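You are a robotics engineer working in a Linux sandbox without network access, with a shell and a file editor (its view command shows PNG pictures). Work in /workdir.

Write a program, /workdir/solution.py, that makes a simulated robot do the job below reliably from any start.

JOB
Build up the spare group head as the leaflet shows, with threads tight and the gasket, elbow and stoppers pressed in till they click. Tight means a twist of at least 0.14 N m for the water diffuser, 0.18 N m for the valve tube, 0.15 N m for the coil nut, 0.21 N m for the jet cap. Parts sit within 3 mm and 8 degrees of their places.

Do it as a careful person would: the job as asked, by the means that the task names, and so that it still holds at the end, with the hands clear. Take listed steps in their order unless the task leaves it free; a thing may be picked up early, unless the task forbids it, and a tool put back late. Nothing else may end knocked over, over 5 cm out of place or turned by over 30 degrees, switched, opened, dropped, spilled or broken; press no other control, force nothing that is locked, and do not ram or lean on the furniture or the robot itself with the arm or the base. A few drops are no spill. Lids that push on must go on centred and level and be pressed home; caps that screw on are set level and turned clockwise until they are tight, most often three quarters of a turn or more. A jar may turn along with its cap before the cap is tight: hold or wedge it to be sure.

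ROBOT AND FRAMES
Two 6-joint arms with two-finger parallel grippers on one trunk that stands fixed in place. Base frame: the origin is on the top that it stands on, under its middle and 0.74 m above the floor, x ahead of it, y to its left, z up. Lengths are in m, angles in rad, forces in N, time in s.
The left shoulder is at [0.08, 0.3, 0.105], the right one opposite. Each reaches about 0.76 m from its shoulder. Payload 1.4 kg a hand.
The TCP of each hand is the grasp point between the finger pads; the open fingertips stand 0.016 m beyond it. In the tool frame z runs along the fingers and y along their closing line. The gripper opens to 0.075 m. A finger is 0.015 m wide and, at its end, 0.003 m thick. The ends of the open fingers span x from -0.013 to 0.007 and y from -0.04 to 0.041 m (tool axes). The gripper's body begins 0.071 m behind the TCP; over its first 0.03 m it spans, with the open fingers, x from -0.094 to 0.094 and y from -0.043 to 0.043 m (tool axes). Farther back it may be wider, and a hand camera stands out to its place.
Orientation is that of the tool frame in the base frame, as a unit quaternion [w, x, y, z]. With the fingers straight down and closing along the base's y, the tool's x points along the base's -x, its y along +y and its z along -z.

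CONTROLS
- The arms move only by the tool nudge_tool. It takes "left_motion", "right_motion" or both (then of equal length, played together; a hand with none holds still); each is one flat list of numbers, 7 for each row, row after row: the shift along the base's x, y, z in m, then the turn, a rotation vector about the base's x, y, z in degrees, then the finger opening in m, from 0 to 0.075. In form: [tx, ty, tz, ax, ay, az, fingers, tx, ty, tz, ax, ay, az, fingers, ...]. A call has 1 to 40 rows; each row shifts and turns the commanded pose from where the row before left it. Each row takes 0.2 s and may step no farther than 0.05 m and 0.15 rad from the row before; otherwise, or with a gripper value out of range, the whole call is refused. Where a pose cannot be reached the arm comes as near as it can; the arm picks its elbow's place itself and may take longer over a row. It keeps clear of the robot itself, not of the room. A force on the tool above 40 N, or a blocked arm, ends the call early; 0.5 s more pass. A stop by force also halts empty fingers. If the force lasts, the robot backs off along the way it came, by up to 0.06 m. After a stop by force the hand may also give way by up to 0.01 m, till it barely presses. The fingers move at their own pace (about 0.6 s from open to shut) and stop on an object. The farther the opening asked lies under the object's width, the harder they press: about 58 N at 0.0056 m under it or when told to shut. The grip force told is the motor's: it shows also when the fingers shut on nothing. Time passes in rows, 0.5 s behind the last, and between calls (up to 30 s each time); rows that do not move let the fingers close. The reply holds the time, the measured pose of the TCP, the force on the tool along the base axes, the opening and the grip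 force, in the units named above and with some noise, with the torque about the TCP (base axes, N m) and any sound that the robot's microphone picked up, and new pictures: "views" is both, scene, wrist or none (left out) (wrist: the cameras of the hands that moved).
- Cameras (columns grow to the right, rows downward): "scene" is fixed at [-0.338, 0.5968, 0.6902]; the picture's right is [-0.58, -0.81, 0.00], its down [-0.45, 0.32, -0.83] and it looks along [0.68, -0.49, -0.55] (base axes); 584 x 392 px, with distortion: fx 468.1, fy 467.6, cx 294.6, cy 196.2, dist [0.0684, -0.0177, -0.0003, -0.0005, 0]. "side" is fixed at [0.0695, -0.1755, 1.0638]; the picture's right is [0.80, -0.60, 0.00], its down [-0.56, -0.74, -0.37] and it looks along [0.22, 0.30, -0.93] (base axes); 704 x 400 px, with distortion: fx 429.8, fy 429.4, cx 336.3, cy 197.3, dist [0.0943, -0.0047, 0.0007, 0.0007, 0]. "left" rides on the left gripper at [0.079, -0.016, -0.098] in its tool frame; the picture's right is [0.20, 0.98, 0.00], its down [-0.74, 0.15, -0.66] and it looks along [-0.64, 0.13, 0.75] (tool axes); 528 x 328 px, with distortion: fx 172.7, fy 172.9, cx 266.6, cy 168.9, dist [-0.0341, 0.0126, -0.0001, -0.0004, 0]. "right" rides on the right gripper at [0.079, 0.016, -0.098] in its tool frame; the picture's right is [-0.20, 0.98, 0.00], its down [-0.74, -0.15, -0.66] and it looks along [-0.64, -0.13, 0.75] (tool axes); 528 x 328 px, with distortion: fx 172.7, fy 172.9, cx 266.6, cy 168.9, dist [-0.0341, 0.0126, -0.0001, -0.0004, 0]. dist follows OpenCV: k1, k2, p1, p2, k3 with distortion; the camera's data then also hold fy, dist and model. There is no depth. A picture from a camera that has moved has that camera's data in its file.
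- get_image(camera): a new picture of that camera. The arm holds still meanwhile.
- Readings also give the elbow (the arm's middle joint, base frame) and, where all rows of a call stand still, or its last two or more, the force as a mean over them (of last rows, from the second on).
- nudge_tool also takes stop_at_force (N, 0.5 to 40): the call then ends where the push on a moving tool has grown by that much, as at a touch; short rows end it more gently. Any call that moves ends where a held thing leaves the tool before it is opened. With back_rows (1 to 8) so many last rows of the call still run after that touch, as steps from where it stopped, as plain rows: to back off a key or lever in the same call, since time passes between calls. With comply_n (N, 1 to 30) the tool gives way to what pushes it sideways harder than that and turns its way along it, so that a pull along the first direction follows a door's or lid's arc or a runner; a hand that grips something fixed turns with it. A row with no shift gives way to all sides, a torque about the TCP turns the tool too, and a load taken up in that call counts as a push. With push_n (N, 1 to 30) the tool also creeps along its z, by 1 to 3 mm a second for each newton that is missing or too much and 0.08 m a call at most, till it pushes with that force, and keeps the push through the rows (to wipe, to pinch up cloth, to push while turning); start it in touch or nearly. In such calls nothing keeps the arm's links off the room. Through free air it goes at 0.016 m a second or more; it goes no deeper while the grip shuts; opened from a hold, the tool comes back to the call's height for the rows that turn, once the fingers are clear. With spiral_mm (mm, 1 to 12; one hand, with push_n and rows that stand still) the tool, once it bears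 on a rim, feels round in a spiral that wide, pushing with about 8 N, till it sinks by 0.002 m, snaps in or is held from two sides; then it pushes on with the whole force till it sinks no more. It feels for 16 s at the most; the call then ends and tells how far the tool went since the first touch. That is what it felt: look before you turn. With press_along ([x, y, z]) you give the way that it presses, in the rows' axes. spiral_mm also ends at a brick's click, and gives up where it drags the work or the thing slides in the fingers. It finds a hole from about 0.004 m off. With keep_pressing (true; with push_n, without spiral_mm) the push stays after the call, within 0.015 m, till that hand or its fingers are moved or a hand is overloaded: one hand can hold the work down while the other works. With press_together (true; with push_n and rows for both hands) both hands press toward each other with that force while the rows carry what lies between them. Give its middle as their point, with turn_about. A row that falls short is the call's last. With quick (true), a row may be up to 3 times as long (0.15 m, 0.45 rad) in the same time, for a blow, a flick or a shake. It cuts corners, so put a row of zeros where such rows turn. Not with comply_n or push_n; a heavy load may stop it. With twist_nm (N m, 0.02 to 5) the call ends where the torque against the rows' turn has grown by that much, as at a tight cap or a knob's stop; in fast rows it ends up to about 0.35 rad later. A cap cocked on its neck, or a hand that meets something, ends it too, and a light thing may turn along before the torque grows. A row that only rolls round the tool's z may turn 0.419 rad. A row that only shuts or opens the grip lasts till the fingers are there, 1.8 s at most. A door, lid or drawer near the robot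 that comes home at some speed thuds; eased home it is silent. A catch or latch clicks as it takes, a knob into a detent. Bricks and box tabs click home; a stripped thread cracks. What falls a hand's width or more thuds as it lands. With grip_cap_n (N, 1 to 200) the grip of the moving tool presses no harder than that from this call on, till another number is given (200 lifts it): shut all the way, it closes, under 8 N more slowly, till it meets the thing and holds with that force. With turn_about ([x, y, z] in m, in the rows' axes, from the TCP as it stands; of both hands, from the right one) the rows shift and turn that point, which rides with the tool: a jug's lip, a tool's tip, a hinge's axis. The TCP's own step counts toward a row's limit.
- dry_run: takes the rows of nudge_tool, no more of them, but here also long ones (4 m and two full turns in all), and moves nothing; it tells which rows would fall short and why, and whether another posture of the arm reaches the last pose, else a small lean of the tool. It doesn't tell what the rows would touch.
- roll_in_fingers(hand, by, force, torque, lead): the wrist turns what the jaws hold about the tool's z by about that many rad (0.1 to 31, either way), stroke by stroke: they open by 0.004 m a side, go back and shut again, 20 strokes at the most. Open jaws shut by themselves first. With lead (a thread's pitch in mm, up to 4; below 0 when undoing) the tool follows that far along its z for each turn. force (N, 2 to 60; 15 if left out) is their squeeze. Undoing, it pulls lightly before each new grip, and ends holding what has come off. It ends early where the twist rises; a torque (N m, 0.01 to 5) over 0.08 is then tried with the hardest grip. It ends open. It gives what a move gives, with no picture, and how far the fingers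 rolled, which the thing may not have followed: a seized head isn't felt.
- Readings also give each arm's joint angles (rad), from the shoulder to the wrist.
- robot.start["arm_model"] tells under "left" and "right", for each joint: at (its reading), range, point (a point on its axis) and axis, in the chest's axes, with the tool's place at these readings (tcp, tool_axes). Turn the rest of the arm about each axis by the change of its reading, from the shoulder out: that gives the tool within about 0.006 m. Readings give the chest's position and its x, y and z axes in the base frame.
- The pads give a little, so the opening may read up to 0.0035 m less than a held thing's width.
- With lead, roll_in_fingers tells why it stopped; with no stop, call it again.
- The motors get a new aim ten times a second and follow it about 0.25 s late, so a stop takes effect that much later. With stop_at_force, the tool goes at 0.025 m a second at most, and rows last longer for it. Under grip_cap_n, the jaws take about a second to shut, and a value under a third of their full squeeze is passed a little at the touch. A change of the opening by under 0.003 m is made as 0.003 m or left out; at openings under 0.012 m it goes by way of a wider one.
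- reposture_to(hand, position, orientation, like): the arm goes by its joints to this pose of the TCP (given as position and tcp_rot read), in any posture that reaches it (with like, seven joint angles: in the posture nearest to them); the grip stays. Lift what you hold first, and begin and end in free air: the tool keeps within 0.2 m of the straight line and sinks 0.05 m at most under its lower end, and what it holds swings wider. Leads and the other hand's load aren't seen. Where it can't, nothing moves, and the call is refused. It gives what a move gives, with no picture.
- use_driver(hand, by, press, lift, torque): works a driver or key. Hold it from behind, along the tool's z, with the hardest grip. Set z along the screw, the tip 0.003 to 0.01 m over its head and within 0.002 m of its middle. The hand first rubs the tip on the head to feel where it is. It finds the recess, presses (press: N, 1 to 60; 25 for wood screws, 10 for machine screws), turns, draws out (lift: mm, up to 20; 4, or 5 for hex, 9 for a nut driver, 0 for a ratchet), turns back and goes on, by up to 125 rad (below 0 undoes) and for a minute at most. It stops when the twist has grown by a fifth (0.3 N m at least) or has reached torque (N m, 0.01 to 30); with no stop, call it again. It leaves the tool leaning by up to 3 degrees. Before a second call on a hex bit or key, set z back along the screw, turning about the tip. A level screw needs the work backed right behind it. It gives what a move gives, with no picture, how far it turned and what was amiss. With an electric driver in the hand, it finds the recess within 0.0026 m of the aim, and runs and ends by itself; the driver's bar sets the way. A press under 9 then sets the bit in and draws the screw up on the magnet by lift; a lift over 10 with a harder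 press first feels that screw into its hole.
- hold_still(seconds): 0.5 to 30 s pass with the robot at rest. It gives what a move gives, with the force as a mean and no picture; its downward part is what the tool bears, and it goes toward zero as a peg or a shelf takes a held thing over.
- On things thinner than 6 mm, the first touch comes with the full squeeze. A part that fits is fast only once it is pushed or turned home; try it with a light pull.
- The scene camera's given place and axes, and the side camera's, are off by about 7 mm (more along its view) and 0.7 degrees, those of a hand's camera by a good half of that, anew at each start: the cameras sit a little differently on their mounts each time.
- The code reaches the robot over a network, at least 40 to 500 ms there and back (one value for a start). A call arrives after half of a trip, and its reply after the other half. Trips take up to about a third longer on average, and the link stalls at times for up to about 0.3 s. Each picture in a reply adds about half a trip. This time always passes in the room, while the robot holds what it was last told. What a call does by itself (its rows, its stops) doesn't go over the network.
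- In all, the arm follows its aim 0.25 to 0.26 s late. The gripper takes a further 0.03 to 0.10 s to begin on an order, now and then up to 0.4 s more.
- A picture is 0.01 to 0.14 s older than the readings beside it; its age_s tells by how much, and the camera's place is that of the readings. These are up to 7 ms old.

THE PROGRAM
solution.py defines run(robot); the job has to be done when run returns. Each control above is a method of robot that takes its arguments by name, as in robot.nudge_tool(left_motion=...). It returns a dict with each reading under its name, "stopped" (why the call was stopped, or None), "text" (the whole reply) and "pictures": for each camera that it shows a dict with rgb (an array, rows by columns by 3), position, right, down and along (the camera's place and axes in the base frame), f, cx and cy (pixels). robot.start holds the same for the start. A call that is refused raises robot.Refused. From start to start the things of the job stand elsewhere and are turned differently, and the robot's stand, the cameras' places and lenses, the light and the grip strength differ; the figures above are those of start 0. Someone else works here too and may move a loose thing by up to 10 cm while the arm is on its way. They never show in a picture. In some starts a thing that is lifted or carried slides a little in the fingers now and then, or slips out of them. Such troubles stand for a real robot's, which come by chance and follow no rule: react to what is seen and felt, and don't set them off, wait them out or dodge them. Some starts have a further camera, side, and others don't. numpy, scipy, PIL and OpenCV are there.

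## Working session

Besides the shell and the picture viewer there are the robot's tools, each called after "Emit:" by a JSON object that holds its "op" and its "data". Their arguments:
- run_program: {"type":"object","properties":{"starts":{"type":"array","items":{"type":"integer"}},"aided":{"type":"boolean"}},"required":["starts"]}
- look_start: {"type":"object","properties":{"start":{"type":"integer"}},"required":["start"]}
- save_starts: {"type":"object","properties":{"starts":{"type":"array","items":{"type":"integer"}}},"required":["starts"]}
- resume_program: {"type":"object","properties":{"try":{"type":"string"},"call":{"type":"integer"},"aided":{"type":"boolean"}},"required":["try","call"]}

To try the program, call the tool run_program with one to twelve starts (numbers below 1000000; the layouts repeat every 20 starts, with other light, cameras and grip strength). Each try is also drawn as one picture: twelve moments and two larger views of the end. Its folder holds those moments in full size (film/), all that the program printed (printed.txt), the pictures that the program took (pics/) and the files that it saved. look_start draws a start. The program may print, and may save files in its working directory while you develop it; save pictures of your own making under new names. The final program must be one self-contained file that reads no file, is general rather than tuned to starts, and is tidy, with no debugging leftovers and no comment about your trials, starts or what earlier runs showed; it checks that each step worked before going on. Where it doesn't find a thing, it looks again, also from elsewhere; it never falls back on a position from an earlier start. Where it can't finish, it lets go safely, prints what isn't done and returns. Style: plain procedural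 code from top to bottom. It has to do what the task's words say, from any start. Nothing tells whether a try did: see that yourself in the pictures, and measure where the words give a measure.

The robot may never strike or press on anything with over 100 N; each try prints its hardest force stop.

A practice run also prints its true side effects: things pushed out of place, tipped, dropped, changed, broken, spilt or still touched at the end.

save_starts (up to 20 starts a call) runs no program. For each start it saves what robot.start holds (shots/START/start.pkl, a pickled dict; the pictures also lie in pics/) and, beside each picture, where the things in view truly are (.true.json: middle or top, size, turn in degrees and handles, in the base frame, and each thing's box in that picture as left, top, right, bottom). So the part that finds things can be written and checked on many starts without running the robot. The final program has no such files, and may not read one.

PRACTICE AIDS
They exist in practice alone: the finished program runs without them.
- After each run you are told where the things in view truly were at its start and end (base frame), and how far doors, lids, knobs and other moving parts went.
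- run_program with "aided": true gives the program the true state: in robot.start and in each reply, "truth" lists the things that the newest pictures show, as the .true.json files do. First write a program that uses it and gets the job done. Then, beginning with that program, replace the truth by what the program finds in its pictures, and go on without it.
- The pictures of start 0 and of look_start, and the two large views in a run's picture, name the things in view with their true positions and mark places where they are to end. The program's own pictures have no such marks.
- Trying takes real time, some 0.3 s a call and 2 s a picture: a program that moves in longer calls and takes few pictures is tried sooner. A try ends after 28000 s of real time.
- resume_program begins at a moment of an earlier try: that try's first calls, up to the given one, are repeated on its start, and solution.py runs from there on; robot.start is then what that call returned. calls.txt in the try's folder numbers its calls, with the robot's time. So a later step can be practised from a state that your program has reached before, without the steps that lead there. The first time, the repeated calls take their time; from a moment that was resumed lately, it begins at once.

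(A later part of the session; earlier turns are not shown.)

```bash
cd /workdir; cat dev/src/b_things.py dev/src/f_tracing.py
```

```text
# ---------------------------------------------------------------- the things

FINGER_EDGES = [([6.81, 3.54, 8.71], [7.24, 7.61, -15.58]), ([7.24, 7.61, -15.58], [7.25, 22.5, -51.9]),
                ([-6.63, -0.51, 7.3], [-46.63, 2.01, -36.04])]
FINGER_HULLS = [[[7, 0, 10], [7, 3.3, 10], [0, 0, 15], [-7, -0.5, 7.4], [-7, 3, 7.4], [7, 7.6, -16], [7, 0, -16]],
                [[7, 0, -16], [7, 7.6, -16], [-7, -0.5, 7.4], [-7, 3, 7.4], [7, 27, -62], [7, 28, -75], [7, 0, -75],
                 [-47, 1, -36], [-89, 2, -67], [-59, 24, -67]]]
GRIPPER_HULL = grid([-93, 9], [-62, 62], [-65, -145])
WRIST_HULL = np.vstack([grid([40, 66, 92], [-32, 32], [0]), grid([40, 66, 92], [-16, 16], [28]), grid([-35, 35], [-42, 42], [-74])])
TIP = 15


def rounded_box(half_x, half_y, corner):
    angles = np.radians([0, 45, 90])
    quarter = np.c_[half_x - corner + corner * np.cos(angles), half_y - corner + corner * np.sin(angles)]
    return np.vstack([quarter, quarter[::-1] * [-1, 1], -quarter, quarter[::-1] * [1, -1]])


BOWL, VALVE, JET, BLOCK = -72.3, 7.7, 64.2, 109.8
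FLOOR = 6
ROBOT = [disc(55, 0, 500, "", 0, 10), disc(48, 0, 160, "", 0, 60, 300), disc(48, 0, 160, "", 0, 60, -300)]
FEET = [disc(58, 0, 20, "", 0, 10), disc(118, 0, 20, "", 0, 60, 300), disc(118, 0, 20, "", 0, 60, -300)]
PARKED, UPPER_ARM = [disc(95, 0, 400, "")], [disc(70, 0, 400, "")]
TRAY, TAPER = [prism(rounded_box(95.5, 116.1, 10), 0, 15, "")], 4.5
RIM = [box(-95, 95, y - 1, y + 1, FLOOR, 14, "") for y in (-114.5, 114.5)] + [
    box(x - 1, x + 1, -115, 115, FLOOR, 14, "") for x in (-94, 94)]
HEAD = [box(-125, 125, -58, 58, 0, 8.7), disc(45.7, 41, 47.5, "tsh", 37, BOWL), disc(44, 9, 41, "", 0, BOWL),
        box(-30, 96.6, -20, 20, 9, 40, ""), box(96.6, 122.8, -48.5, 48.5, 9, 43.9, "t"),
        disc(5.5, 43.8, 43.9, "t", 0, BLOCK, 32.5), disc(5.5, 43.8, 43.9, "t", 0, BLOCK, -32.5),
        disc(25.1, 41, 44.4, "t", 0, BOWL), disc(3.5, 44.4, 54.3, "ts", 0, BOWL),
        disc(13.8, 40, 48.3, "tbs", 0, VALVE), disc(8.3, 48.3, 56, "tsh", 6.5, VALVE),
        disc(14.8, 40, 48.3, "tbs", 0, JET), disc(10.1, 48.3, 54, "tsh", 9.1, JET)]
SHAPES = {
    "water diffuser": [disc(14.6, 0, 12, "tbsh", 4.4)],
    "shower cup": [disc(27.8, 1.5, 20, "ts"), disc(30, 0, 1.5, "b")],
    "blue gasket": [disc(36.5, 0, 8, "tbh", 29)],
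    "flow jet": [hexagon(10.1, 9, 20.8), disc(3.9, 0, 9, "bs"), hexagon(8.3, 20.8, 22, "t")],
    "jet strainer": [disc(7.8, 0, 22)],
    "copper ring": [disc(14.9, 0, 2, "tbh", 11.7)],
    "jet cap": [hexagon(29.2, 0, 22, "bs"), disc(12.8, 22, 26.2, "t"), disc(10.2, 0, 0.1, "b")],
    "valve seal": [disc(14.1, 0, 3, "tbh", 9.9)],
    "valve plunger": [disc(5.4, 0, 28)],
    "valve tube": [hexagon(25.4, 0, 10), disc(7.9, 10, 44.3, "ts"), disc(4.9, 44.3, 56, ""), disc(4.1, 56, 69, "ts")],
    "solenoid coil": [box(-17, 17, -17.8, 17.8, 0, 36, "tbsh", 8.3), box(-3, 3, -28.2, -18, 9, 10, "t"),
                      box(4.8, 11.4, -28.2, -18, 19.5, 20.5, "t"), box(-11.4, -4.8, -28.2, -18, 19.5, 20.5, "t")],
    "coil washer": [disc(11.9, 0, 2, "tbh", 5.6)],
    "coil nut": [disc(12.1, 0, 10, "tbsh", 5.3)],
    "drain elbow": [disc(6.5, 17.3, 21, "t"), disc(8.5, 9.6, 17.3, "bs"), disc(8.5, 0, 9.1, "bs"), spout(3.6, 7, 22, 14.5)],
    "red stopper": [disc(8.4, 7, 20), disc(4.7, 0, 7, "bs")]}
PLAIN, BRASS = (-0.11, 0.07), (-0.23, -0.42)
TINTS = {"water diffuser": BRASS, "flow jet": BRASS, "valve tube": BRASS, "coil nut": BRASS,
         "blue gasket": (0.2, 0.37), "copper ring": (-0.35, -0.08), "red stopper": (-0.74, 0.03), "jet cap": (-0.17, 0)}
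PEG_TOP = 18
TOP_HEAVY = ["flow jet", "jet cap", "red stopper"]
TERMINALS = np.vstack([grid([x], [-21, -24, -27], [z]) for x, z in ((0, 9.5), (8, 20), (-8, 20))])
# An elbow that lies on its side rolls until its spout rests, and can only be taken from its back to the spout's end.
SPINS = {"drain elbow": [-13, 193]}
LYING_GRIPS = {"drain elbow": {"width": 30.5, "middle": 6.75, "depth": 5}}


def step(name, x, y, z, entry, slack, width, hold, depth, turn=0, squeeze=40, keyed=False, torque=0, turns=3,
         press=None, aside=0, drop=0, collar=False, snug=False, spare=0.26, yaw=0, jiggle=0):
    """A step of the leaflet.

    The part ends with its foot at x, y, z on the head. It first meets the head at the height entry. The fingers bring
    it to drop above its end, and may let it go slack above that, or jiggle higher still if jiggling does not lower it.
    They take it where it is width wide, hold above its foot, aside from its axis and depth behind their tips, at any
    heading or at multiples of turn.
    A keyed part has a set heading, yaw. A thread is turned to its torque and spare more. A push fit is pressed with the
    fingertips press apart; it clicks unless it is merely snug. A collar lies round a boss on a base of its own width."""
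    return SimpleNamespace(name=name, seat=at(x, y, z, yaw), entry=entry, slack=slack, width=width, hold=hold, depth=depth,
                           turn=turn, squeeze=squeeze, keyed=keyed, torque=torque, thread=360 * turns, press=press,
                           aside=aside, drop=drop, collar=collar, snug=snug, spare=spare, jiggle=jiggle, middle=0)


LEAFLET = [
    step("water diffuser", BOWL, 0, 44.4, 54.5, 3, 29.2, 7, 4.5, torque=0.14, drop=3.75),
    step("shower cup", BOWL, 0, 40, 56.5, 3, 56, 13, 6, squeeze=9),
    step("blue gasket", BOWL, 0, 41, 60, 2.5, 7.5, 6.5, 1.5, squeeze=9, press=62, aside=32.8, drop=15.5),
    step("flow jet", JET, 0, 40, 54, 1.7, 10.3, 18.5, 3.5, turn=60, jiggle=2.8),
    step("jet strainer", JET, 0, 48, 62, 2.3, 15.6, 17, 5, squeeze=25, jiggle=1.7),
    step("copper ring", JET, 0, 48.3, 70, 9, 29.8, 1, 3.5, squeeze=25, collar=True),
    step("jet cap", JET, 0, 50.3, 70, 2, 29, 13, 8, turn=60, torque=0.21, drop=3.75, jiggle=1.5),
    step("valve seal", VALVE, 0, 48.3, 56, 3.2, 28.2, 1.5, 3.5, squeeze=60, collar=True, snug=True, press=21.5),
    step("valve plunger", VALVE, 0, 48, 56, 2, 10.8, 23, 6, jiggle=2.5),
    step("valve tube", VALVE, 0, 51, 76, 3, 25, 6, 4, turn=60, torque=0.18, drop=3.75),
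    # Tightening the nut takes the coil along clockwise, so it is set a little the other way.
    step("solenoid coil", VALVE, 0, 61, 120, 5, 35, 29, 8, turn=90, keyed=True, yaw=6.1),
    step("coil washer", VALVE, 0, 97, 120, 4, 23.8, 1, 3.5, drop=3, jiggle=7),
    step("coil nut", VALVE, 0, 98.3, 120, 3, 24.2, 7.5, 4, torque=0.15, turns=6, drop=9, spare=0.1),
    step("drain elbow", VALVE, 0, 110, 120, 5, 16.4, 14.5, 7, turn=180, squeeze=60, keyed=True, press=0),
    step("red stopper", BLOCK, 32.5, 37, 44, 3.8, 16.8, 16.5, 5, squeeze=60, press=0, jiggle=1.7),
    step("red stopper", BLOCK, -32.5, 37, 44, 3.8, 16.8, 16.5, 5, squeeze=60, press=0, jiggle=1.7)]
BY_SIZE = [["blue gasket", "shower cup", "solenoid coil"],
           ["valve seal", "water diffuser", "coil washer", "coil nut", "copper ring", "red stopper", "valve tube"],
           ["jet cap", "jet strainer", "drain elbow"], ["valve plunger", "flow jet"]]


# ---------------------------------------------------------------- finding the parts

MIDDLE = np.array([280, 0, 0])
LIKELY, SURE = 0.36, 0.55


def height_of(name):
    return max(solid.high for solid in SHAPES[name] if solid.frame is None)


def girth_of(name):
    return max(solid.radius for solid in SHAPES[name])


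def period_of(name):
    """After how many degrees a part looks much the same again; nought if it is round."""
    return next(360 if name == "drain elbow" else how.turn for how in LEAFLET if how.name == name)


def support(points):
    """The height of what a part would stand on."""
    return np.select([within("head", points), within("left tray", points) | within("right tray", points)],
                     [HEAD[0].high, FLOOR], 0)


def hue(views, name, poses):
    """How well the colours fit the part's own in each pose, from nought to one."""
    solid, own = SHAPES[name][0], np.array(TINTS.get(name, PLAIN))
    radius = (solid.hole + solid.radius) / 2 if solid.hole else solid.radius * (0.75 if name == "valve tube" else 0.4)
    spots = circle(solid.middle, radius, solid.high - 1, 99)[::2, :3]
    points = spots @ np.swapaxes(poses[:, :3, :3], 1, 2) + poses[:, None, :3, 3]
    total, count = np.zeros(len(poses)), 1
    for view in views:
        colours, weight = glimpse(view, points)
        weight = weight * visible(view, points)
        miss = norm(chroma(colours) - view.hand.tint - own, axis=-1) / (0.05 + 0.3 * norm(own - PLAIN))
        total, count = total + ((weight > 0) * np.exp(-miss ** 2 / 2)).sum(1), count + (weight > 0).sum(1)
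    return total / count


def lowest_of(name, pose):
    return min(moved(pose, rim_points(solid))[:, 2].min() for solid in SHAPES[name])


def resting(name, tilt, spin=0):
    """The pose of a part that is spun, tipped and rests on a level top, with its middle over the origin."""
    pose = twist([0, 0, 0, 0, np.radians(tilt), 0]) @ at(z=-height_of(name) / 2, yaw=spin)
    return raised(pose, -lowest_of(name, pose))


def on_its_side(name, spin=0):
    return resting(name, 98 if name == "valve tube" else 90, spin)


def ways_to_rest(name, tumbled):
    """The poses in which a part may rest on a level top at the origin."""
    ways = [at(yaw=yaw) for yaw in {0: [0], 60: [0, 30]}.get(period_of(name), [0, 22, 45, 67])]
    if tumbled:
        return ([at(yaw=yaw) @ on_its_side(name, spin) for yaw in range(0, 360, 15) for spin in SPINS.get(name, [0])]
                + [way @ resting(name, 180) for way in ways if name in TOP_HEAVY])
    return ways + [at(z=PEG_TOP - FLOOR)] * (height_of(name) < 4)


def polish(views, name, pose, sigma=2):
    """Lays a part that rests at a known height on the pictures."""
    shape, period, standing = SHAPES[name], period_of(name), abs(pose[2, 2]) > 0.7
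    place, turned = at(*pose[:3, 3]), at(*-pose[:3, 3]) @ pose
    yaws = wrap(np.arange(0, period or 1, 7.5), period or 1) if standing else span(10, 5)
    for _ in range(2):
        tries = [place @ at(*shift) @ turned for shift in grid(span(1.5 * sigma, 1), span(1.5 * sigma, 1))]
        total, count = scores(views, shape, place @ turned, tries, 3)
        place = at(*tries[np.argmax(total / np.sqrt(count + 10))][:3, 3])
        if len(yaws) == 1:
            break
        tries = [at(yaw=yaw) @ turned for yaw in yaws]
        turned = max(tries, key=lambda turn: np.subtract(*scores(views, shape, place @ turn, [place @ turn], 3) * np.c_[1, 0.1].T))
        yaws = span(5, 5)
    level = carry_twist(inv(turned))
    doubt = level @ spread(sigma, sigma, 0.5, 0.3, 0.3, 5 if period or not standing else 0.01) @ level.T
    found = fit(views, shape, place @ turned, doubt, (2, 1.5, 1.5))
    found.merit = found.match + 0.35 * hue(views, name, found.pose[None])[0] - 0.15 / max(1, len(views)) ** 2
    return found


def dark_end_first(views, name, pose):
    """The pose of a lying pin or sleeve, turned end for end if need be so that its darker end is its foot."""
    height, darkness = height_of(name), 0
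    for view, (z, way) in itertools.product(views, ((0, -1), (height, 1))):
        points = moved(pose, grid(*[span(0.4, 0.2) * girth_of(name)] * 2, [z]))
        (colours, weight), sight = glimpse(view, points), view.camera[:3, 3] - points[0]
        seen, facing = (weight > 0) & visible(view, points), way * pose[:3, 2] @ sight / norm(sight)
        if seen.mean() > 0.5 and facing > 0.3:
            shade = np.percentile(colours[seen].mean(1), 30) / np.median(view.image[view.free])
            darkness += way * (min(shade, 1) - 0.7) * facing
            note("    end", z, round(shade, 2), round(facing, 2))  #dev
    return pose if darkness >= 0 else pose @ at(z=height) @ twist([0, 0, 0, np.pi, 0, 0])


def brass_at_terminals(view, pose):
    """How much brass the picture shows where a coil in this pose has its terminals."""
    colours, weight = glimpse(view, moved(pose, TERMINALS)[:, None] + np.vstack([np.eye(3), -np.eye(3)]))
    brass = (weight > 0) * np.exp(-(norm(chroma(colours) - view.hand.tint - BRASS, axis=-1) / 0.2) ** 2 / 2)
    return (brass.max(1) * ~hidden(SHAPES["solenoid coil"][:1], (inv(pose) @ view.camera)[:3, 3], TERMINALS)).mean()


def by_terminals(views, part, pose):
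    """Lays the coil on the pictures. It is nearly a cube, so its terminals have to tell which way round it is."""
    def brass(way):
        return sum(brass_at_terminals(view, way) for view in views) / max(1, len(views))

    sides = [(0, 0), (180, 0), (90, 0), (90, 180), (90, -90)] if part.handled else [(0, 0)]
    ways = [pose @ at(yaw=yaw) @ resting(part.name, *side) for side in sides for yaw in (0, 90, 180, 270)]
    fits = [polish(views, part.name, way) for way in sorted(ways, key=brass)[-4 if part.handled else -1:]]
    for one in fits:
        one.merit += brass(one.pose) / 2 + 0.02 * one.pose[2, 2] - 0.2
    return max(fits, key=lambda one: one.merit)


def either_way_up(views, name, pose):
    """Lays a part on the pictures; one that can stand on its head is tried both ways up."""
    poses = [pose]
    if name in TOP_HEAVY and abs(pose[2, 2]) > 0.7:
        poses.append(pose @ resting(name, 180))
    return max((polish(views, name, one) for one in poses), key=lambda found: found.total / np.sqrt(found.count + 10))


def vacant(part, places):
    """Whether the other parts leave room for this one at these places."""
    free = np.ones(len(places), bool)
    for other in job.parts:
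        if other is not part and other.pose is not None:
            apart = norm(places[:, :2] - middle_of(other)[:2], axis=1)
            free &= apart > girth_of(other.name) * 0.8 + girth_of(part.name) * 0.7
    return free


def free_places(part, middle, radius):
    """The places near the middle where the part may stand."""
    places = grid(span(radius, 3), span(radius, 3), [0]) + [*middle[:2], 0]
    places = places[nearest(job.bare, cells(places))]
    places[:, 2] = support(places)
    barred, above = within("head", places, -8) | (places[:, 0] < 110), np.array([0, 0, 1e5])
    if part.handled:
        barred = hidden(built()[1:], above, moved(inv(body_pose("head")), places), 3) | hidden(FEET, above, places + [0, 0, 5])
    return places[vacant(part, places) & ~barred]


def middle_of(part):
    return moved(part.pose, [0, 0, height_of(part.name) / 2])


def sightings(views, part, places, tumbled=False):
    """The likeliest poses of the part among these places, the best first."""
    shape, rough = SHAPES[part.name], []
    tiles, labels = np.unique(places[:, :2] // 75, axis=0, return_inverse=True)
    for label in range(len(tiles)):
        own = places[labels.ravel() == label]
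        near = best_views(views, own.mean(0), 4)
        for way in ways_to_rest(part.name, tumbled) if near else []:
            poses = np.tile(way, (len(own), 1, 1))
            poses[:, :3, 3] += own
            colour = hue(near, part.name, poses)
            poses, colour = poses[colour > 0.12], colour[colour > 0.12]
            if len(poses):
                total, count = scores(near, shape, at(*own.mean(0)) @ way, poses, max(3, girth_of(part.name) / 3))
                merit = total / (count + 10) + 0.2 * colour
                rough += [(merit[index], poses[index]) for index in np.argsort(-merit)[:12]]
    found, tried, scale = [], [], [8, 8, 8, 1] if tumbled and part.how.keyed else [0, 0, 8, 1]
    for _, pose in sorted(rough, key=lambda choice: -choice[0]):
        if len(found) < 5 + 4 * tumbled and all(norm((pose - other) * scale) > 7 for other in tried):
            found.append(either_way_up(best_views(views, pose[:3, 3]), part.name, pose))
            tried += [pose, found[-1].pose]
    return sorted(found, key=lambda one: -one.merit)


def candidates(views, part, middle, radius):
    """The likeliest poses of the part near the middle, upright or tumbled, the best first.
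    Each comes with its rivals: other ways to rest in the same place that fit nearly as well."""
    places = free_places(part, middle, radius)
    found = sightings(views, part, places)
    if part.name == "solenoid coil":
        found = [by_terminals(best_views(views, one.pose[:3, 3]), part, one.pose) for one in found]
    elif height_of(part.name) > girth_of(part.name) * 1.3 and (part.handled or not found or found[0].merit < SURE):
        found += sightings(views, part, places, tumbled=True)
    for one in found:
        if lies(one) and len(SHAPES[part.name]) == 1:
            one.pose = dark_end_first(views, part.name, one.pose)
        one.name = part.name
    for one in found:
        one.rivals = [other.pose for other in found if norm(middle_of(other) - middle_of(one)) < 12
                      and norm((other.pose - one.pose)[:3, 2]) > 0.8 and other.merit > one.merit - 0.12]
    return sorted(found, key=lambda one: -one.merit)


def find_parts(views, parts):
    """Shares out the sightings among these parts so that they agree best all told."""
    offers = [(found, row) for row, part in enumerate(parts) for found in candidates(views, part, MIDDLE, 700)]
    offers = sorted((offer for offer in offers if offer[0].merit > LIKELY), key=lambda offer: -offer[0].merit)
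    places = np.array([moved(found.pose, [0, 0, height_of(parts[row].name) / 2])[:2] for found, row in offers])
    merits, chosen = np.zeros((len(parts), len(offers))), {}
    for place, (found, row) in zip(places[::-1], offers[::-1]):
        site = np.argmax(norm(places - place, axis=1) < 16)
        merits[row, site], chosen[row, site] = found.merit, found
    for row, site in sorted(zip(*linear_sum_assignment(-merits)), key=lambda pair: -merits[pair]):
        if merits[row, site] and vacant(parts[row], chosen[row, site].pose[None, :3, 3])[0]:
            parts[row].pose, parts[row].rivals = chosen[row, site].pose, chosen[row, site].rivals
            FOUND(parts[row], chosen[row, site])  #dev


def prepare(views):
    """Makes the pictures ready for finding parts in them."""
    for view in views:
        steady(view)
        view.blockers = [(built(), body_pose("head"))] + rims()
    return views


def survey():
    """Looks the table over with both hands, calibrates them, and finds the head, the trays and the parts."""
    views = [new_view(hand, job.reply) for hand in job.hands]
    for hand in job.hands:
        own = []
        for x, y, z, heading, lean, width in LOOKOUTS:
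            own.append(look(hand, posture([x, hand.side * y, z], hand.side * heading, lean), width=width, pace=45))
        move(hand, parking(hand), pace=45)
        calibrate_mount(hand, own[:5])
        for view in own:
            aim_view(view)
        learn_tint(hand, own)
        views += own
    for view in views:
        aim_view(view)
    find_bodies(views, BODIES, 1000)
    map_ground(views)
    prepare(views)
    for names in BY_SIZE:
        find_parts(views, [part for part in job.parts if part.name in names])


def look_around(places, turns=(-70, 0, 70)):
    """Pictures of these places from several sides, each by the nearest empty hand."""
    views = []
    for place, turn in itertools.product(places, turns):
        hand = min(job.hands, key=lambda hand: (hand.held is not None, norm(place[:2] - hand.base)))
        radial = bearing(place[:2] - hand.base)
        choices = grid(np.arange(170, 520, 25), span(30, 7.5), place[2] + np.array([80, 100, 125, 155]), [-15, 0, 15, 30])
        poses = np.array([posture(polar(hand, out, radial + swing, z, 0)[:3, 3], radial + turn, lean)
                          for out, swing, z, lean in choices])
        ahead = (inv(poses @ hand.camera) @ [*place, 1])[:, :3]
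        cost = norm(ahead, axis=1) + 250 * norm(ahead / norm(ahead, axis=1)[:, None] - [0, -0.3, 0.954], axis=1)
        map_room(hand, least=50)
        cost[~(reach_margin(hand, poses) > 3) | (clearance(hand, poses, 75, 2) < 5)] = np.inf
        if np.isfinite(cost.min()) and way_to(hand, poses[cost.argmin()], 75):
            views.append(new_view(hand, travel(hand, poses[cost.argmin()], 75, rest=2, views="wrist")))
    return views


def find_again(body):
    """Finds a body that has been moved, and takes along the parts that were on it."""
    before = body_pose(body)
    riders = [part for part in job.parts if part.pose is not None and within(body, middle_of(part))]
    find_bodies(look_around(before[:3, 3] + grid([0], [-70, 70], [30])), [body], 140)
    if body != "head":
        put_body(body, body_pose(body) @ at(yaw=180 * (before[:2, 0] @ body_pose(body)[:2, 0] < 0)), 1.5, 0.7)
    for part in riders:
        part.pose = body_pose(body) @ inv(before) @ part.pose
    note("  found again", body, (body_pose(body) - before)[:2, 3].round(), round(yaw_of(inv(before) @ body_pose(body))))  #dev


def search_views(places):
    """Looks round these places, and goes after any body that is not where it was."""
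    views = look_around([np.array([*place[:2], 15]) for place in places])
    for body in BODIES:
        showing = [view for view in views if in_sight(view, body) > 0.25]
        if showing and all(observe(view, body) is None for view in showing):
            find_again(body)
    return prepare(views)


def look_for(part):
    """Searches for a part ever more widely from where it was last, and looks closely at whatever resembles it.
    That place counts for more, and those to which earlier searches have led in vain count for less."""
    part.pose, last, best = None, part.last, SimpleNamespace(merit=LIKELY, pose=None)
    ring = last + np.array([[0, 130, 0], [0, -130, 0], [-100, 0, 0]])
    everywhere = np.vstack([grid([250], [-480, -330, -170, 0, 170, 330, 480], [0]), grid([130], [130, -130], [0])])
    for places, radius in (([last], 125), (ring, 250), (everywhere, 1000)):
        for found in candidates(search_views(places), part, last, radius)[:3]:
            place = found.pose[:3, 3]
            away, in_vain = norm((place - last)[:2]), sum(norm((place - lead)[:2]) < 20 for lead in part.leads)
            if len(places) == 1 and away < 12 and not in_vain:
                found.merit += 0.2
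            elif found.merit > 0.3 and (len(places) > 1 or away > 45):
                closer = candidates(search_views([place]), part, place, 25)
                found = closer[0] if closer else SimpleNamespace(merit=0, pose=None)
            found.merit = LIKELY + (found.merit - LIKELY) / (1 + in_vain)
            note("  candidate", found.pose if found.pose is None else found.pose[:3, 3].round(), "%.2f" % found.merit, true_local(part.name))  #dev
            best = max(best, found, key=lambda one: one.merit)
            if best.merit > SURE:
                break
        if best.merit > SURE:
            break
    if best.pose is None:
        raise Trouble("the %s is nowhere to be seen" % part.name)
    part.pose, part.rivals, part.seen_closely = best.pose, best.rivals, True
    part.leads.append(best.pose[:3, 3])
    FOUND(part, best)  #dev


def sight_head(view):
    """Returns the head's pose as this picture shows it. If it matches poorly, it is sought farther off."""
    found = locate(view, "head")
    if found.match < 0.38:
        believed = job.state.copy(), job.doubt.copy()
        put_body("head", seek([view], built(), body_pose("head"), span(18, 2), span(18, 2), span(9, 1.5), spacing=6), 3, 1.5)
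        farther = locate(view, "head")
        if farther.match > max(0.2, found.match + 0.06):
            found = farther
            note("  head moved", (job.state - believed[0])[BODIES["head"]] * [1, 1, 57.3])  #dev
        else:
            job.state, job.doubt = believed
    shift = observe(view, "head", found)
    if shift is None:
        job.head_lost = True
        raise Trouble("the head is not where it was")
    return shift @ body_pose("head")
```

```bash
cd /workdir; cat dev/src/c_arms.py; cat dev/tools.py | head -150
```

```text
# ---------------------------------------------------------------- arms
# job.state holds what is learnt from the pictures, with its covariance in job.doubt. For each arm: the
# errors of the six joint readings, of the base's place and of the tool's length, and a twist of the
# camera on its mount. For the head and each tray: x, y and yaw.

JOINTS = [0, 1, 3, 4, 5, 6]
ELBOW_RANGE = np.radians([26, 156])
MOST_SAG, MOST_STEERING = np.array([15, 15, 14, 0.05, 0.05, 0.05]), np.array([3.5, 3.5, 0, 0.05, 0.05, 0.05])
LEFT_CAMERA = frame(Rotation.from_rotvec([-34.36, -27.96, 74.70], degrees=True).as_matrix(), [79.9, -16.1, -102.4])


def new_hand(name, index):
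    model, side = job.reply["arm_model"][name], 1 - 2 * index
    chest = np.array(job.reply["chest position"])
    axes = np.array(model["axis"])[JOINTS]
    tool_axes = Rotation.from_matrix(np.array(model["tool_axes"]).T).as_matrix()
    hand = SimpleNamespace(
        name=name, side=side, zero=np.array(model["at"])[JOINTS], limits=np.array(model["range"])[JOINTS],
        pivots=1000 * (np.array(model["point"])[JOINTS] + chest), axes=axes / norm(axes, axis=1)[:, None],
        home=frame(tool_axes, 1000 * (model["tcp"] + chest)),
        camera=np.diag([1, side, 1, 1]) @ LEFT_CAMERA @ np.diag([side, 1, 1, 1]),
        errors=slice(16 * index, 16 * index + 10), mount=slice(16 * index + 10, 16 * index + 16), held=None,
        tint=None, sag=np.zeros(6), balked=[])
    hand.limits[2] = ELBOW_RANGE
    hand.base = hand.pivots[0, :2]
    centre = hand.pivots[5] + hand.axes[5] * ((hand.pivots[4] - hand.pivots[5]) @ hand.axes[5])
    hand.wrist = moved(inv(hand.home), centre)
    hand.links = norm(np.diff([*hand.pivots[1:4], centre], axis=0), axis=1)
    hand.shape_at_zero = arm_shape(hand, hand.home[None])[0][0]
    hand.aim, hand.width = read_pose(hand), opening(hand)
    return hand


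def read_pose(hand):
    turn = Rotation.from_quat(np.roll(job.reply[hand.name + "_tcp_rot"], -1))
    return frame(turn.as_matrix(), 1000 * np.array(job.reply[hand.name + "_position"]))


def read_angles(hand):
    return np.array(job.reply[hand.name + "_joint angles"])[JOINTS]


def opening(hand):
    return 1000 * job.reply[hand.name + "_width"]


def force(hand):
    return np.array(job.reply[hand.name + "_wrist_force"])


def chain(hand, angles):
    """The tool's pose at these joint angles, and each joint's twist."""
    pose, pivots, axes = np.eye(4), [], []
    for pivot, axis, angle in zip(hand.pivots, hand.axes, angles - hand.zero):
        pivots.append(moved(pose, pivot))
        axes.append(pose[:3, :3] @ axis)
        turn = rotation(axis * angle)
        pose = pose @ frame(turn, pivot - turn @ pivot)
    return pose @ hand.home, np.c_[np.cross(pivots, axes), axes].T


def arm_shape(hand, poses):
    """For tool poses: the six joints' angles in the arm's own terms, and points on the wrist's motors."""
    tool_x, tool_z = poses[:, :3, 0], poses[:, :3, 2]
    centre = poses[:, :3, :3] @ hand.wrist + poses[:, :3, 3]
    swing = np.arctan2(centre[:, 1] - hand.base[1], centre[:, 0] - hand.base[0])
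    out, up = np.c_[np.cos(swing), np.sin(swing), 0 * swing], np.array([0, 0, 1])
    pitch = np.arctan2((tool_z * out).sum(1), -tool_z[:, 2])
    bend = np.arcsin(np.clip((tool_z * np.cross(up, out)).sum(1), -1, 1))
    ahead = out * np.cos(pitch)[:, None] + up * np.sin(pitch)[:, None]
    roll = np.arctan2((np.cross(ahead, -tool_x) * tool_z).sum(1), -(ahead * tool_x).sum(1))
    down = np.cross(ahead, np.cross(out, up))
    elbow_end = centre - hand.links[2] * down
    reach = ((elbow_end - [*hand.base, 0]) * out).sum(1) - norm(hand.pivots[1, :2] - hand.base)
    rise = elbow_end[:, 2] - hand.pivots[1, 2]
    upper, fore, chord = hand.links[0], hand.links[1], np.hypot(reach, rise)
    lift = np.arctan2(rise, reach) + np.arccos(np.clip((upper ** 2 + chord ** 2 - fore ** 2) / (2 * upper * chord), -1, 1))
    fold = np.arccos(np.clip((chord ** 2 - upper ** 2 - fore ** 2) / (2 * upper * fore), -1, 1))
    angles = np.c_[swing * hand.axes[0, 2], -lift, fold, lift - fold - pitch, bend * hand.axes[4, 0],
                   -roll * hand.axes[5, 2]]
    return angles, centre[:, None] + WRIST_HULL @ np.stack([ahead, np.cross(up, out), down], 1)


def own_room(hand, poses, angles):
    """How far the gripper and its camera stay from the arm's own base and upper arm, and from those of the parked one."""
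    swing, lift = angles[:, 0] * hand.axes[0, 2], -angles[:, 1]
    upper = np.c_[np.cos(swing) * np.cos(lift), np.sin(swing) * np.cos(lift), np.sin(lift)]
    shoulder = np.c_[hand.base + 20 * np.c_[np.cos(swing), np.sin(swing)], np.full(len(poses), hand.pivots[1, 2])]
    columns = [[*hand.base, z] for z in (20, 65)] + [[*partner(hand).base, z] for z in range(20, 350, 55)]
    arms = np.array([shoulder + length * upper for length in range(0, 250, 40)] + [0 * upper + point for point in columns])
    return np.min([norm(arms - (poses @ point)[:, :3], axis=2).min(0) - least
                   for point, least in (([-30, 0, -60, 1], 129), ([90, -16 * hand.side, -120, 1], 60))], axis=0)


def solve_arm(hand, goals):
    """The joint readings at which the tool truly has these poses."""
    errors = job.state[hand.errors]
    angles = arm_shape(hand, at(*-errors[6:9]) @ np.reshape(goals, (-1, 4, 4)) @ at(z=-errors[9]))[0]
    return angles - hand.shape_at_zero + hand.zero - errors[:6]


def reach_margin(hand, goals):
    """How many degrees the tightest joint stays from its limit."""
    angles = solve_arm(hand, goals)
    return np.degrees(np.minimum(angles - hand.limits[:, 0], hand.limits[:, 1] - angles).min(1))


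def true_pose(hand, pose, angles):
    errors = job.state[hand.errors]
    bent = chain(hand, angles + errors[:6])[0] @ inv(chain(hand, angles)[0])
    return at(*errors[6:9]) @ bent @ pose @ at(z=errors[9])


def where(hand):
    return true_pose(hand, read_pose(hand), read_angles(hand))


def as_read(hand, goal):
    """What the readings will say when the tool truly has this pose."""
    errors, angles = job.state[hand.errors], solve_arm(hand, goal)[0]
    bent = chain(hand, angles + errors[:6])[0] @ inv(chain(hand, angles)[0])
    return inv(bent) @ at(*-errors[6:9]) @ goal @ at(z=-errors[9])


# ---------------------------------------------------------------- motion

def command(control, **arguments):
    reply = getattr(job.robot, control)(**arguments)
    job.reply = {**job.reply, **reply}
    job.clicks += "snap" in reply["text"] or "click" in reply["text"]
    return reply


def steps(hand, start, goal, pace, roll=8):
    """Poses along a straight line; the wrist rolls the way that its joint allows."""
    radials = [bearing(pose[:2, 3] - hand.base) for pose in (start, goal)]
    first, last = (radial + wrap(yaw_of(pose) - radial) for radial, pose in zip(radials, (start, goal)))
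    level = at(yaw=-first) @ start
    tilt = untwist(inv(level) @ at(yaw=-last) @ goal) * [0, 0, 0, 1, 1, 1]
    shift = goal[:3, 3] - start[:3, 3]
    roll = min(roll, pace / 2)
    count = int(max(norm(shift) / pace, (abs(last - first) + np.degrees(norm(tilt))) / roll)) + 1
    return [frame((at(yaw=first + share * (last - first)) @ level @ twist(share * tilt))[:3, :3],
                  start[:3, 3] + share * shift) for share in np.arange(1, count + 1) / count]


def glide(hand, start, goal, pace):
    """True poses from start to goal, with all joints turning evenly."""
    errors = job.state[hand.errors]
    first, last = solve_arm(hand, [start, goal]) + errors[:6]
    count = int(max(norm((goal - start)[:3, 3]) / pace, np.degrees(norm(last - first)) / (pace / 3.5))) + 1
    between = np.linspace(first, last, count + 1)[1:-1]
    return [at(*errors[6:9]) @ chain(hand, angles)[0] @ at(z=errors[9]) for angles in between] + [goal]


def split(start, goal):
    """Poses from start to goal that are no farther apart than a row may step."""
    shift, turn = goal[:3, 3] - start[:3, 3], untwist(goal @ inv(start))[3:]
    rolls = norm(np.cross(turn, start[:3, 2])) < 0.015 and norm(shift) < 1.7
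    count = int(max(norm(shift) / 49, norm(turn) / (0.41 if rolls else 0.148))) + 1
    return [frame(rotation(share * turn) @ start[:3, :3], start[:3, 3] + share * shift)
            for share in np.arange(1, count + 1) / count]


def play(hand, poses, width=None, rest=0, **options):
    """Leads the commanded pose through these poses, given as they will be read."""
    width = hand.width if width is None else float(np.clip(width, 0, 75))
    poses = [hand.aim, *poses]
    poses = [pose for start, goal in zip(poses, poses[1:]) for pose in split(start, goal)] + poses[-1:] * rest
    views = options.pop("views", "none")
    for first in range(0, len(poses), 40):
        batch, rows = poses[first:first + 40], []
        for start, goal in zip([hand.aim, *batch], batch):
            rows += [*(goal[:3, 3] - start[:3, 3]) / 1000, *np.degrees(untwist(goal @ inv(start))[3:]), width / 1000]
        reply = command("nudge_tool", views=views if first + 40 >= len(poses) else "none",
                        **{hand.name + "_motion": [float(number) for number in rows]}, **options)
        hand.aim, hand.width = batch[-1], width
        if reply["stopped"] or "out of reach" in reply["text"]:
            hand.aim, hand.sag = read_pose(hand), np.zeros(6)
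            hand.balked += [where(hand)] * ("robot's body" in reply["text"])
            if "left the tool" in reply["text"] or "twist_nm" not in options:
                raise Trouble(reply["stopped"] or "the %s arm fell short" % hand.name)
            break
    return reply


def offset(hand):
    """How far the tool stands off its command: a shift and a turn."""
    now = read_pose(hand)
    return np.r_[now[:3, 3] - hand.aim[:3, 3], untwist(now @ inv(hand.aim))[3:]]


def lag(hand):
    """How far the tool stands off its command because something holds it back."""
    return offset(hand) - hand.sag


def note_sag(hand):
    """Notes how far the soft joints let the tool hang off its command in free air."""
    hand.sag = np.clip(offset(hand), -MOST_SAG, MOST_SAG)


def order(hand, goal, sag):
    """The command that brings the tool to this true pose."""
    goal = as_read(hand, goal)
    return frame(rotation(-sag[3:]) @ goal[:3, :3], goal[:3, 3] - sag[:3])


def move(hand, *goals, pace=30, roll=8, **options):
    """Goes through these true poses in straight lines."""
    poses = [hand.aim]
    for goal in goals:
        poses += steps(hand, poses[-1], order(hand, goal, hand.sag), pace, roll)
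    return play(hand, poses[1:], **options)


def swivel(hand, goal):
    """Turns the open hand round what stands between its fingers."""
    move(hand, *steps(hand, where(hand), goal, 44, 20), pace=48, roll=24)


def settle(hand, goal, within=0.5, tries=4):
    """Corrects the tool's pose in free air until it is this near to the goal."""
    for _ in range(tries):
        miss = untwist(inv(where(hand)) @ goal)
        if norm(miss[:3]) < within and np.degrees(norm(miss[3:])) < 2 * within:
            break
        note_sag(hand)
        move(hand, goal, pace=8, rest=2)


def sink(hand, goal, by):
    """Lowers the command, and steers the tool back over the goal as far as that takes little force."""
    aim = order(hand, goal, hand.sag + np.clip(lag(hand), -MOST_STEERING, MOST_STEERING))
    aim[2, 3] = hand.aim[2, 3] - by
    play(hand, steps(hand, hand.aim, aim, 2.5))


def height_over(hand, goal):
    return where(hand)[2, 3] - goal[2, 3]


def lower(hand, goal, stage=4, most_lag=6):
    """Goes down to the goal by stages, until the tool is there or is held up."""
    for _ in range(40):
        if height_over(hand, goal) < 0.7 or lag(hand)[2] > most_lag or force(hand)[2] > 18:
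            break
        sink(hand, goal, np.clip(height_over(hand, goal), 2, stage))
        note("  low", job.robot.n, (where(hand)[:3, 3] - goal[:3, 3]).round(1), "lag %.1f" % lag(hand)[2], force(hand), true_local(job.current.name))  #dev


def ease_down(hand, goal):
    """Lowers the tool through free air, and counts what it then lags behind as the joints' friction."""
    lower(hand, goal, 4, 11)
    if height_over(hand, goal) < 0.7:
        hand.sag[2] += max(0, lag(hand)[2] - 2)


def wiggle(hand, radius):
    """Circles the command out to this radius and back, so that a part that bears lightly on a rim slides off it."""
    sizes = radius * np.minimum(1, 1.5 * np.sin(np.linspace(0, np.pi, 22)[1:]))
    play(hand, [at(*moved(at(yaw=45 * count), [size, 0, 0])) @ hand.aim for count, size in enumerate(sizes)])


def relax(hand):
    """Stops pushing on whatever the tool touches."""
    move(hand, where(hand), pace=6)


def raised(pose, by):
    return at(z=by) @ pose


def in_reach(hand, pose):
    """The pose, with the fingers leaning away from the arm's base and turned as little as brings it within reach."""
    pivot = at(*pose[:3, 3], bearing(pose[:2, 3] - hand.base))
    poses = [pivot @ twist(np.radians([0, 0, 0, 0, -lean, turn])) @ inv(pivot) @ pose
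             for lean, turn in grid(range(0, 21, 2), [0, 5, -5])]
    return poses[np.argmax(np.minimum(reach_margin(hand, poses), 2.5))]


def withdraw(hand, by, **options):
    return move(hand, in_reach(hand, raised(where(hand), by)), pace=10, **options)
import sys,os,pickle,json,glob,copy
sys.path.insert(0,'/workdir/dev')
import build
for _f in sorted(glob.glob('/workdir/dev/src/*.py')): exec(compile(open(_f).read(),_f,'exec'),globals())
from sheet import sheet
np.set_printoptions(precision=2,suppress=True,linewidth=170)
def project(view,points): return pixels(view,moved(inv(view.camera),points))
def load(fn):
    out=[];f=open(fn,'rb')
    while True:
        try: out.append(pickle.load(f))
        except EOFError: return out
def offline(start):
    start_job(SimpleNamespace(start=start));del job.robot;job.left,job.right=job.hands
def view_of(r,h):
    job.reply={**job.reply,**r};return new_view(getattr(job,h),r)
def draw(view,items,scale=3,crop=None,rot=True,label=''):
    im=np.clip(view.image[...,::-1],0,255).astype('u1');x0=y0=0
    if crop is not None:
        x0,y0,x1,y1=[int(v) for v in crop];x0,y0=int(np.clip(x0,-300,528)),int(np.clip(y0,-300,328));x1,y1=x0+int(crop[2]-crop[0]),y0+int(crop[3]-crop[1])
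        im=cv2.copyMakeBorder(im,400,400,400,400,0)[y0+400:y1+400,x0+400:x1+400]
    im=cv2.resize(im,None,fx=scale,fy=scale,interpolation=cv2.INTER_CUBIC)
    for k,it in enumerate(items):
        if isinstance(it,tuple):
            uv=project(view,moved(it[1],outline(view,it[0],it[1],2.5)[:,:3]));uv=uv[nearest(view.free,uv)]
        else: uv=it
        for u in uv:
            if np.abs(u).max()<2500: cv2.circle(im,tuple((((u-[x0,y0]+.5)*scale-.5)*16).astype(int)),12,[(255,0,255),(0,0,255),(0,255,255),(255,255,0)][k%4],-1,cv2.LINE_AA,4)
    if rot: im=cv2.rotate(im,cv2.ROTATE_180)
    if label: cv2.putText(im,label,(2,12),0,.45,(0,255,255),1)
    return im
def around(view,items,point,half=30,size=240,label=''):
    u=project(view,np.array(point,float));return draw(view,items,size/(2*half),(u[0]-half,u[1]-half,u[0]+half,u[1]+half),label=label)
class Logged:
    """Passes calls to the robot and keeps them in log.pkl."""
    def __init__(s,robot,first=0): s.r=robot;s.n=first;s.Refused=robot.Refused;s.start=robot.start;s.put('start',{},robot.start)
    def put(s,name,kw,r):
        r={**r,'pictures':{k:v for k,v in r.get('pictures',{}).items() if name!='start' or k in('left','right')}}
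        with open('log.pkl','ab') as f: pickle.dump((s.n,name,kw,r),f)
    def __getattr__(s,name):
        def call(**kw):
            snap(s.n);r=getattr(s.r,name)(**kw);s.n+=1;s.put(name,kw,r)
            t=extra_text(r);job.truths=(getattr(job,'truths',[])+[r['truth']])[-1:] if r.get('truth') else getattr(job,'truths',[])
            if t: note(f'  #{s.n} {name}:',t)
            return r
        return call
def extra_text(r): return ' | '.join(l for l in r['text'].split('\n') if not l.startswith(('clock','left_','right_','chest','left joints','right joints','truth','stops so far')))
def note(*a):
    if not hasattr(job,'robot'): return print(*a)
    with open('notes.txt','a') as f: print(*a,file=f)
def checkpoint(name):
    d={k:v for k,v in vars(job).items() if k not in('robot','views')};d['reply']={k:v for k,v in job.reply.items() if k!='pictures'}
    pickle.dump((job.robot.n,d),open(f'cp_{name}.pkl','wb'));note('CHECKPOINT',name,'call',job.robot.n)
def restore(robot,path):
    n,d=pickle.load(open('/workdir/runs/'+path,'rb'));vars(job).update(d);job.robot=Logged(robot,n);job.reply={**job.reply,**robot.start}
def truth(name,r=None):
    t=(r or job.reply).get('truth');t=t.get('things',t) if isinstance(t,dict) else t
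    return [x for x in t or [] if x['name']==name]
def show(hand,tag=''):
    W=where(hand);e=untwist(read_pose(hand)@inv(hand.aim))[3:]
    note(f'#{job.robot.n}',tag,hand.name[0],W[:3,3].round(1),'lag',(read_pose(hand)[:3,3]-hand.aim[:3,3]).round(1),np.degrees(e).round(1),'F',force(hand),'M',job.reply[hand.name+'_wrist_torque'],'w',round(opening(hand),1),job.reply[hand.name+'_grasp_force'])
def save(im,name): cv2.imwrite(name+'.png',im)
DBG=[]
def DEBUG(view,part,found,tag):
    t=truth(part.name);P=found.pose;c=moved(P,[0,0,max(s.high for s in SHAPES[part.name])/2])
    if t: t=min(t,key=lambda t:norm(1000*np.array(t['centre'])-c))
    note(f'  {tag} m{found.match:.2f} n{found.count:.0f}',*(['err',(c-1000*np.array(t['centre'])).round(1),'yaw %.0f tilt %.1f/%d'%(wrap(yaw_of(P)-t['yaw']),tilt_of(P),t['tilt'])] if t else []))
    half=max(s.radius for s in SHAPES[part.name])*1.5+18
    DBG.append(around(view,[(SHAPES[part.name],P)],c,half,260,f'{job.robot.n} {tag} {found.match:.2f}'))
def true_local(name,r=None):
    if not truth(name,r): return ''
    H=truth('spare group head',r) or [job.true_head];job.true_head=H=H[0];H=at(1000*H['centre'][0],1000*H['centre'][1],0,H['yaw'])
    return ' '.join('<%.1f %.1f z%d-%d y%d t%d>'%(*moved(inv(H),1000*np.array(t['centre']))[:2],*np.round(1000*np.array(t['foot_top_z'])),round(wrap(t['yaw']-yaw_of(H))),t['tilt']) for t in truth(name,r))
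def true_parts(things):
    out=[]
    for t in things:
        if t['name'] in SHAPES:
            P=at(1000*t['centre'][0],1000*t['centre'][1],1000*t['foot_top_z'][0],t['yaw'])
            P=P@at(y={'solenoid coil':5,'drain elbow':-6.5}.get(t['name'],0));out.append(SimpleNamespace(name=t['name'],pose=P))
    return out
def part_named(name,k=0): return [p for p in job.parts if p.name==name][k]

def snap(n):
    d={k:v for k,v in vars(job).items() if k not in('robot','views','heights','ground','bare','truths')};d['reply']={k:v for k,v in job.reply.items() if k!='pictures'}
    with open('snaps.pkl','ab') as f: pickle.dump((n,d),f)
    if hasattr(job,'bare') and not os.path.exists('ground.pkl'): pickle.dump((job.ground,job.bare),open('ground.pkl','wb'))
def survey_log(k):
    """Start, views and true things of a logged survey."""
    log=load((glob.glob('/workdir/runs/03[12]_start%d/log.pkl'%k))[0]);start=log[0][3];offline(start);views=[];T={}
    for n,nm,kw,r in log:
        job.reply={**job.reply,**r}
        for h in('left','right'):
            if h in r['pictures']: views.append(new_view(getattr(job,h),r))
        t=r.get('truth') or [];t=t.get('things',t) if isinstance(t,dict) else t
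        for x in t: T[x['name'],tuple(np.round(x['centre'],2))]=x
    return views,list(T.values())
def VERBOSE(*a): pass
def true_head(T):
    H=[t for t in T if t['name']=='spare group head'][0];return at(1000*H['centre'][0],1000*H['centre'][1],0,H['yaw'])
def calibrated(k):
    views,T=survey_log(k);job.state,job.doubt,job.left.tint,job.right.tint=pickle.load(open(f'/tmp/cal/{k}.pkl','rb'))
    for v in views: aim_view(v)
    return views,T
def local_truth(views,T):
    """True parts, moved into the estimated world by a shift per tray that fits best."""
    parts=true_parts(T);G=body_pose('head')@inv(true_head(T))
    for side in(1,-1):
        own=[p for p in parts if side*(p.pose[1,3]-body_pose('head')[1,3])>0];sh=grid(span(20,1.5),span(20,1.5));tot=0
        for p in own:
            p.pose=G@p.pose
            if p.name in('water diffuser','valve seal','blue gasket','coil nut','coil washer','copper ring'):
                tot=tot+scores(best_views(views,p.pose[:3,3]),SHAPES[p.name],p.pose,[at(*s)@p.pose for s in sh],4)[0]
        for p in own: p.pose=at(*sh[tot.argmax()])@p.pose
    return parts

def FOUND(part,found):
    if hasattr(job,'robot'): note('  found',part.name,middle_of(part).round(),'tilt %.0f merit %.2f'%(tilt_of(part.pose),found.merit))
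def OBSERVED(view,body,found,change,chi):
    note('   obs',body,'m%.2f n%d'%(found.match,found.count),np.r_[change[:3],np.degrees(change[3:])].round(1),'chi %.0f'%chi)
import time,traceback
def STEP(p): job.current=p;note('STEP',p.name,job.robot.n,'clock',job.reply['clock'],time.strftime('%H:%M:%S'))
def DONE(p): note('DONE',p.name,true_local(p.name));flush(8,p.name)
def flush(cols=8,name='end'):
    snap(job.robot.n)
    if DBG: sheet(DBG,'dbg_%03d_%s.png'%(job.robot.n,name.replace(' ','_')),min(cols,len(DBG)))
    DBG.clear()
def my_start(): return int(os.getcwd().split('start')[-1])
def dev_run(robot):
    try: run(Logged(robot))
    except Exception: note('FAILED',traceback.format_exc()[-1200:]);raise
    finally: flush();note('END',job.robot.n,job.reply['clock'],[p.name for p in job.parts])
def resume(robot,run,n):
    """State just before call n+1 of that run (e.g. '034_start3')."""
    run='/workdir/runs/'+run;d=dict(load(run+'/snaps.pkl'))[n];vars(job).update(d)
    job.ground,job.bare=pickle.load(open(run+'/ground.pkl','rb'));job.left,job.right=job.hands
    for p in job.parts: p.how=min([h for h in LEAFLET if h.name==p.name],key=lambda h:abs(h.seat[1,3]-p.how.seat[1,3]))
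    for p in job.parts: p.askew=getattr(p,'askew',False);p.misses=getattr(p,'misses',0);p.rivals=getattr(p,'rivals',[]);p.leads=getattr(p,'leads',[]);p.step=p.how
    for s in job.added: s.frame=getattr(s,'frame',None)
    for h in job.hands: h.balked=getattr(h,"balked",[]);h.limits[2]=ELBOW_RANGE
    for h in job.hands: h.aim,h.width=vars(h).pop('last_aim',h.aim),vars(h).pop('last_width',h.width)
    if robot: job.robot=Logged(robot,n);job.reply={**job.reply,**robot.start}
def dev_resume(robot,run,n,count=99):
    resume(robot,run,n)
    try:
        for p in list(job.parts)[:count]: STEP(p);fit_part(p);DONE(p)
        finish()
    except Exception: note('FAILED',traceback.format_exc()[-1200:])
    finally: flush();note('END',job.robot.n,job.reply['clock'],[p.name for p in job.parts])
_LOGS={}
def view_at(run,n,hand=None):
```

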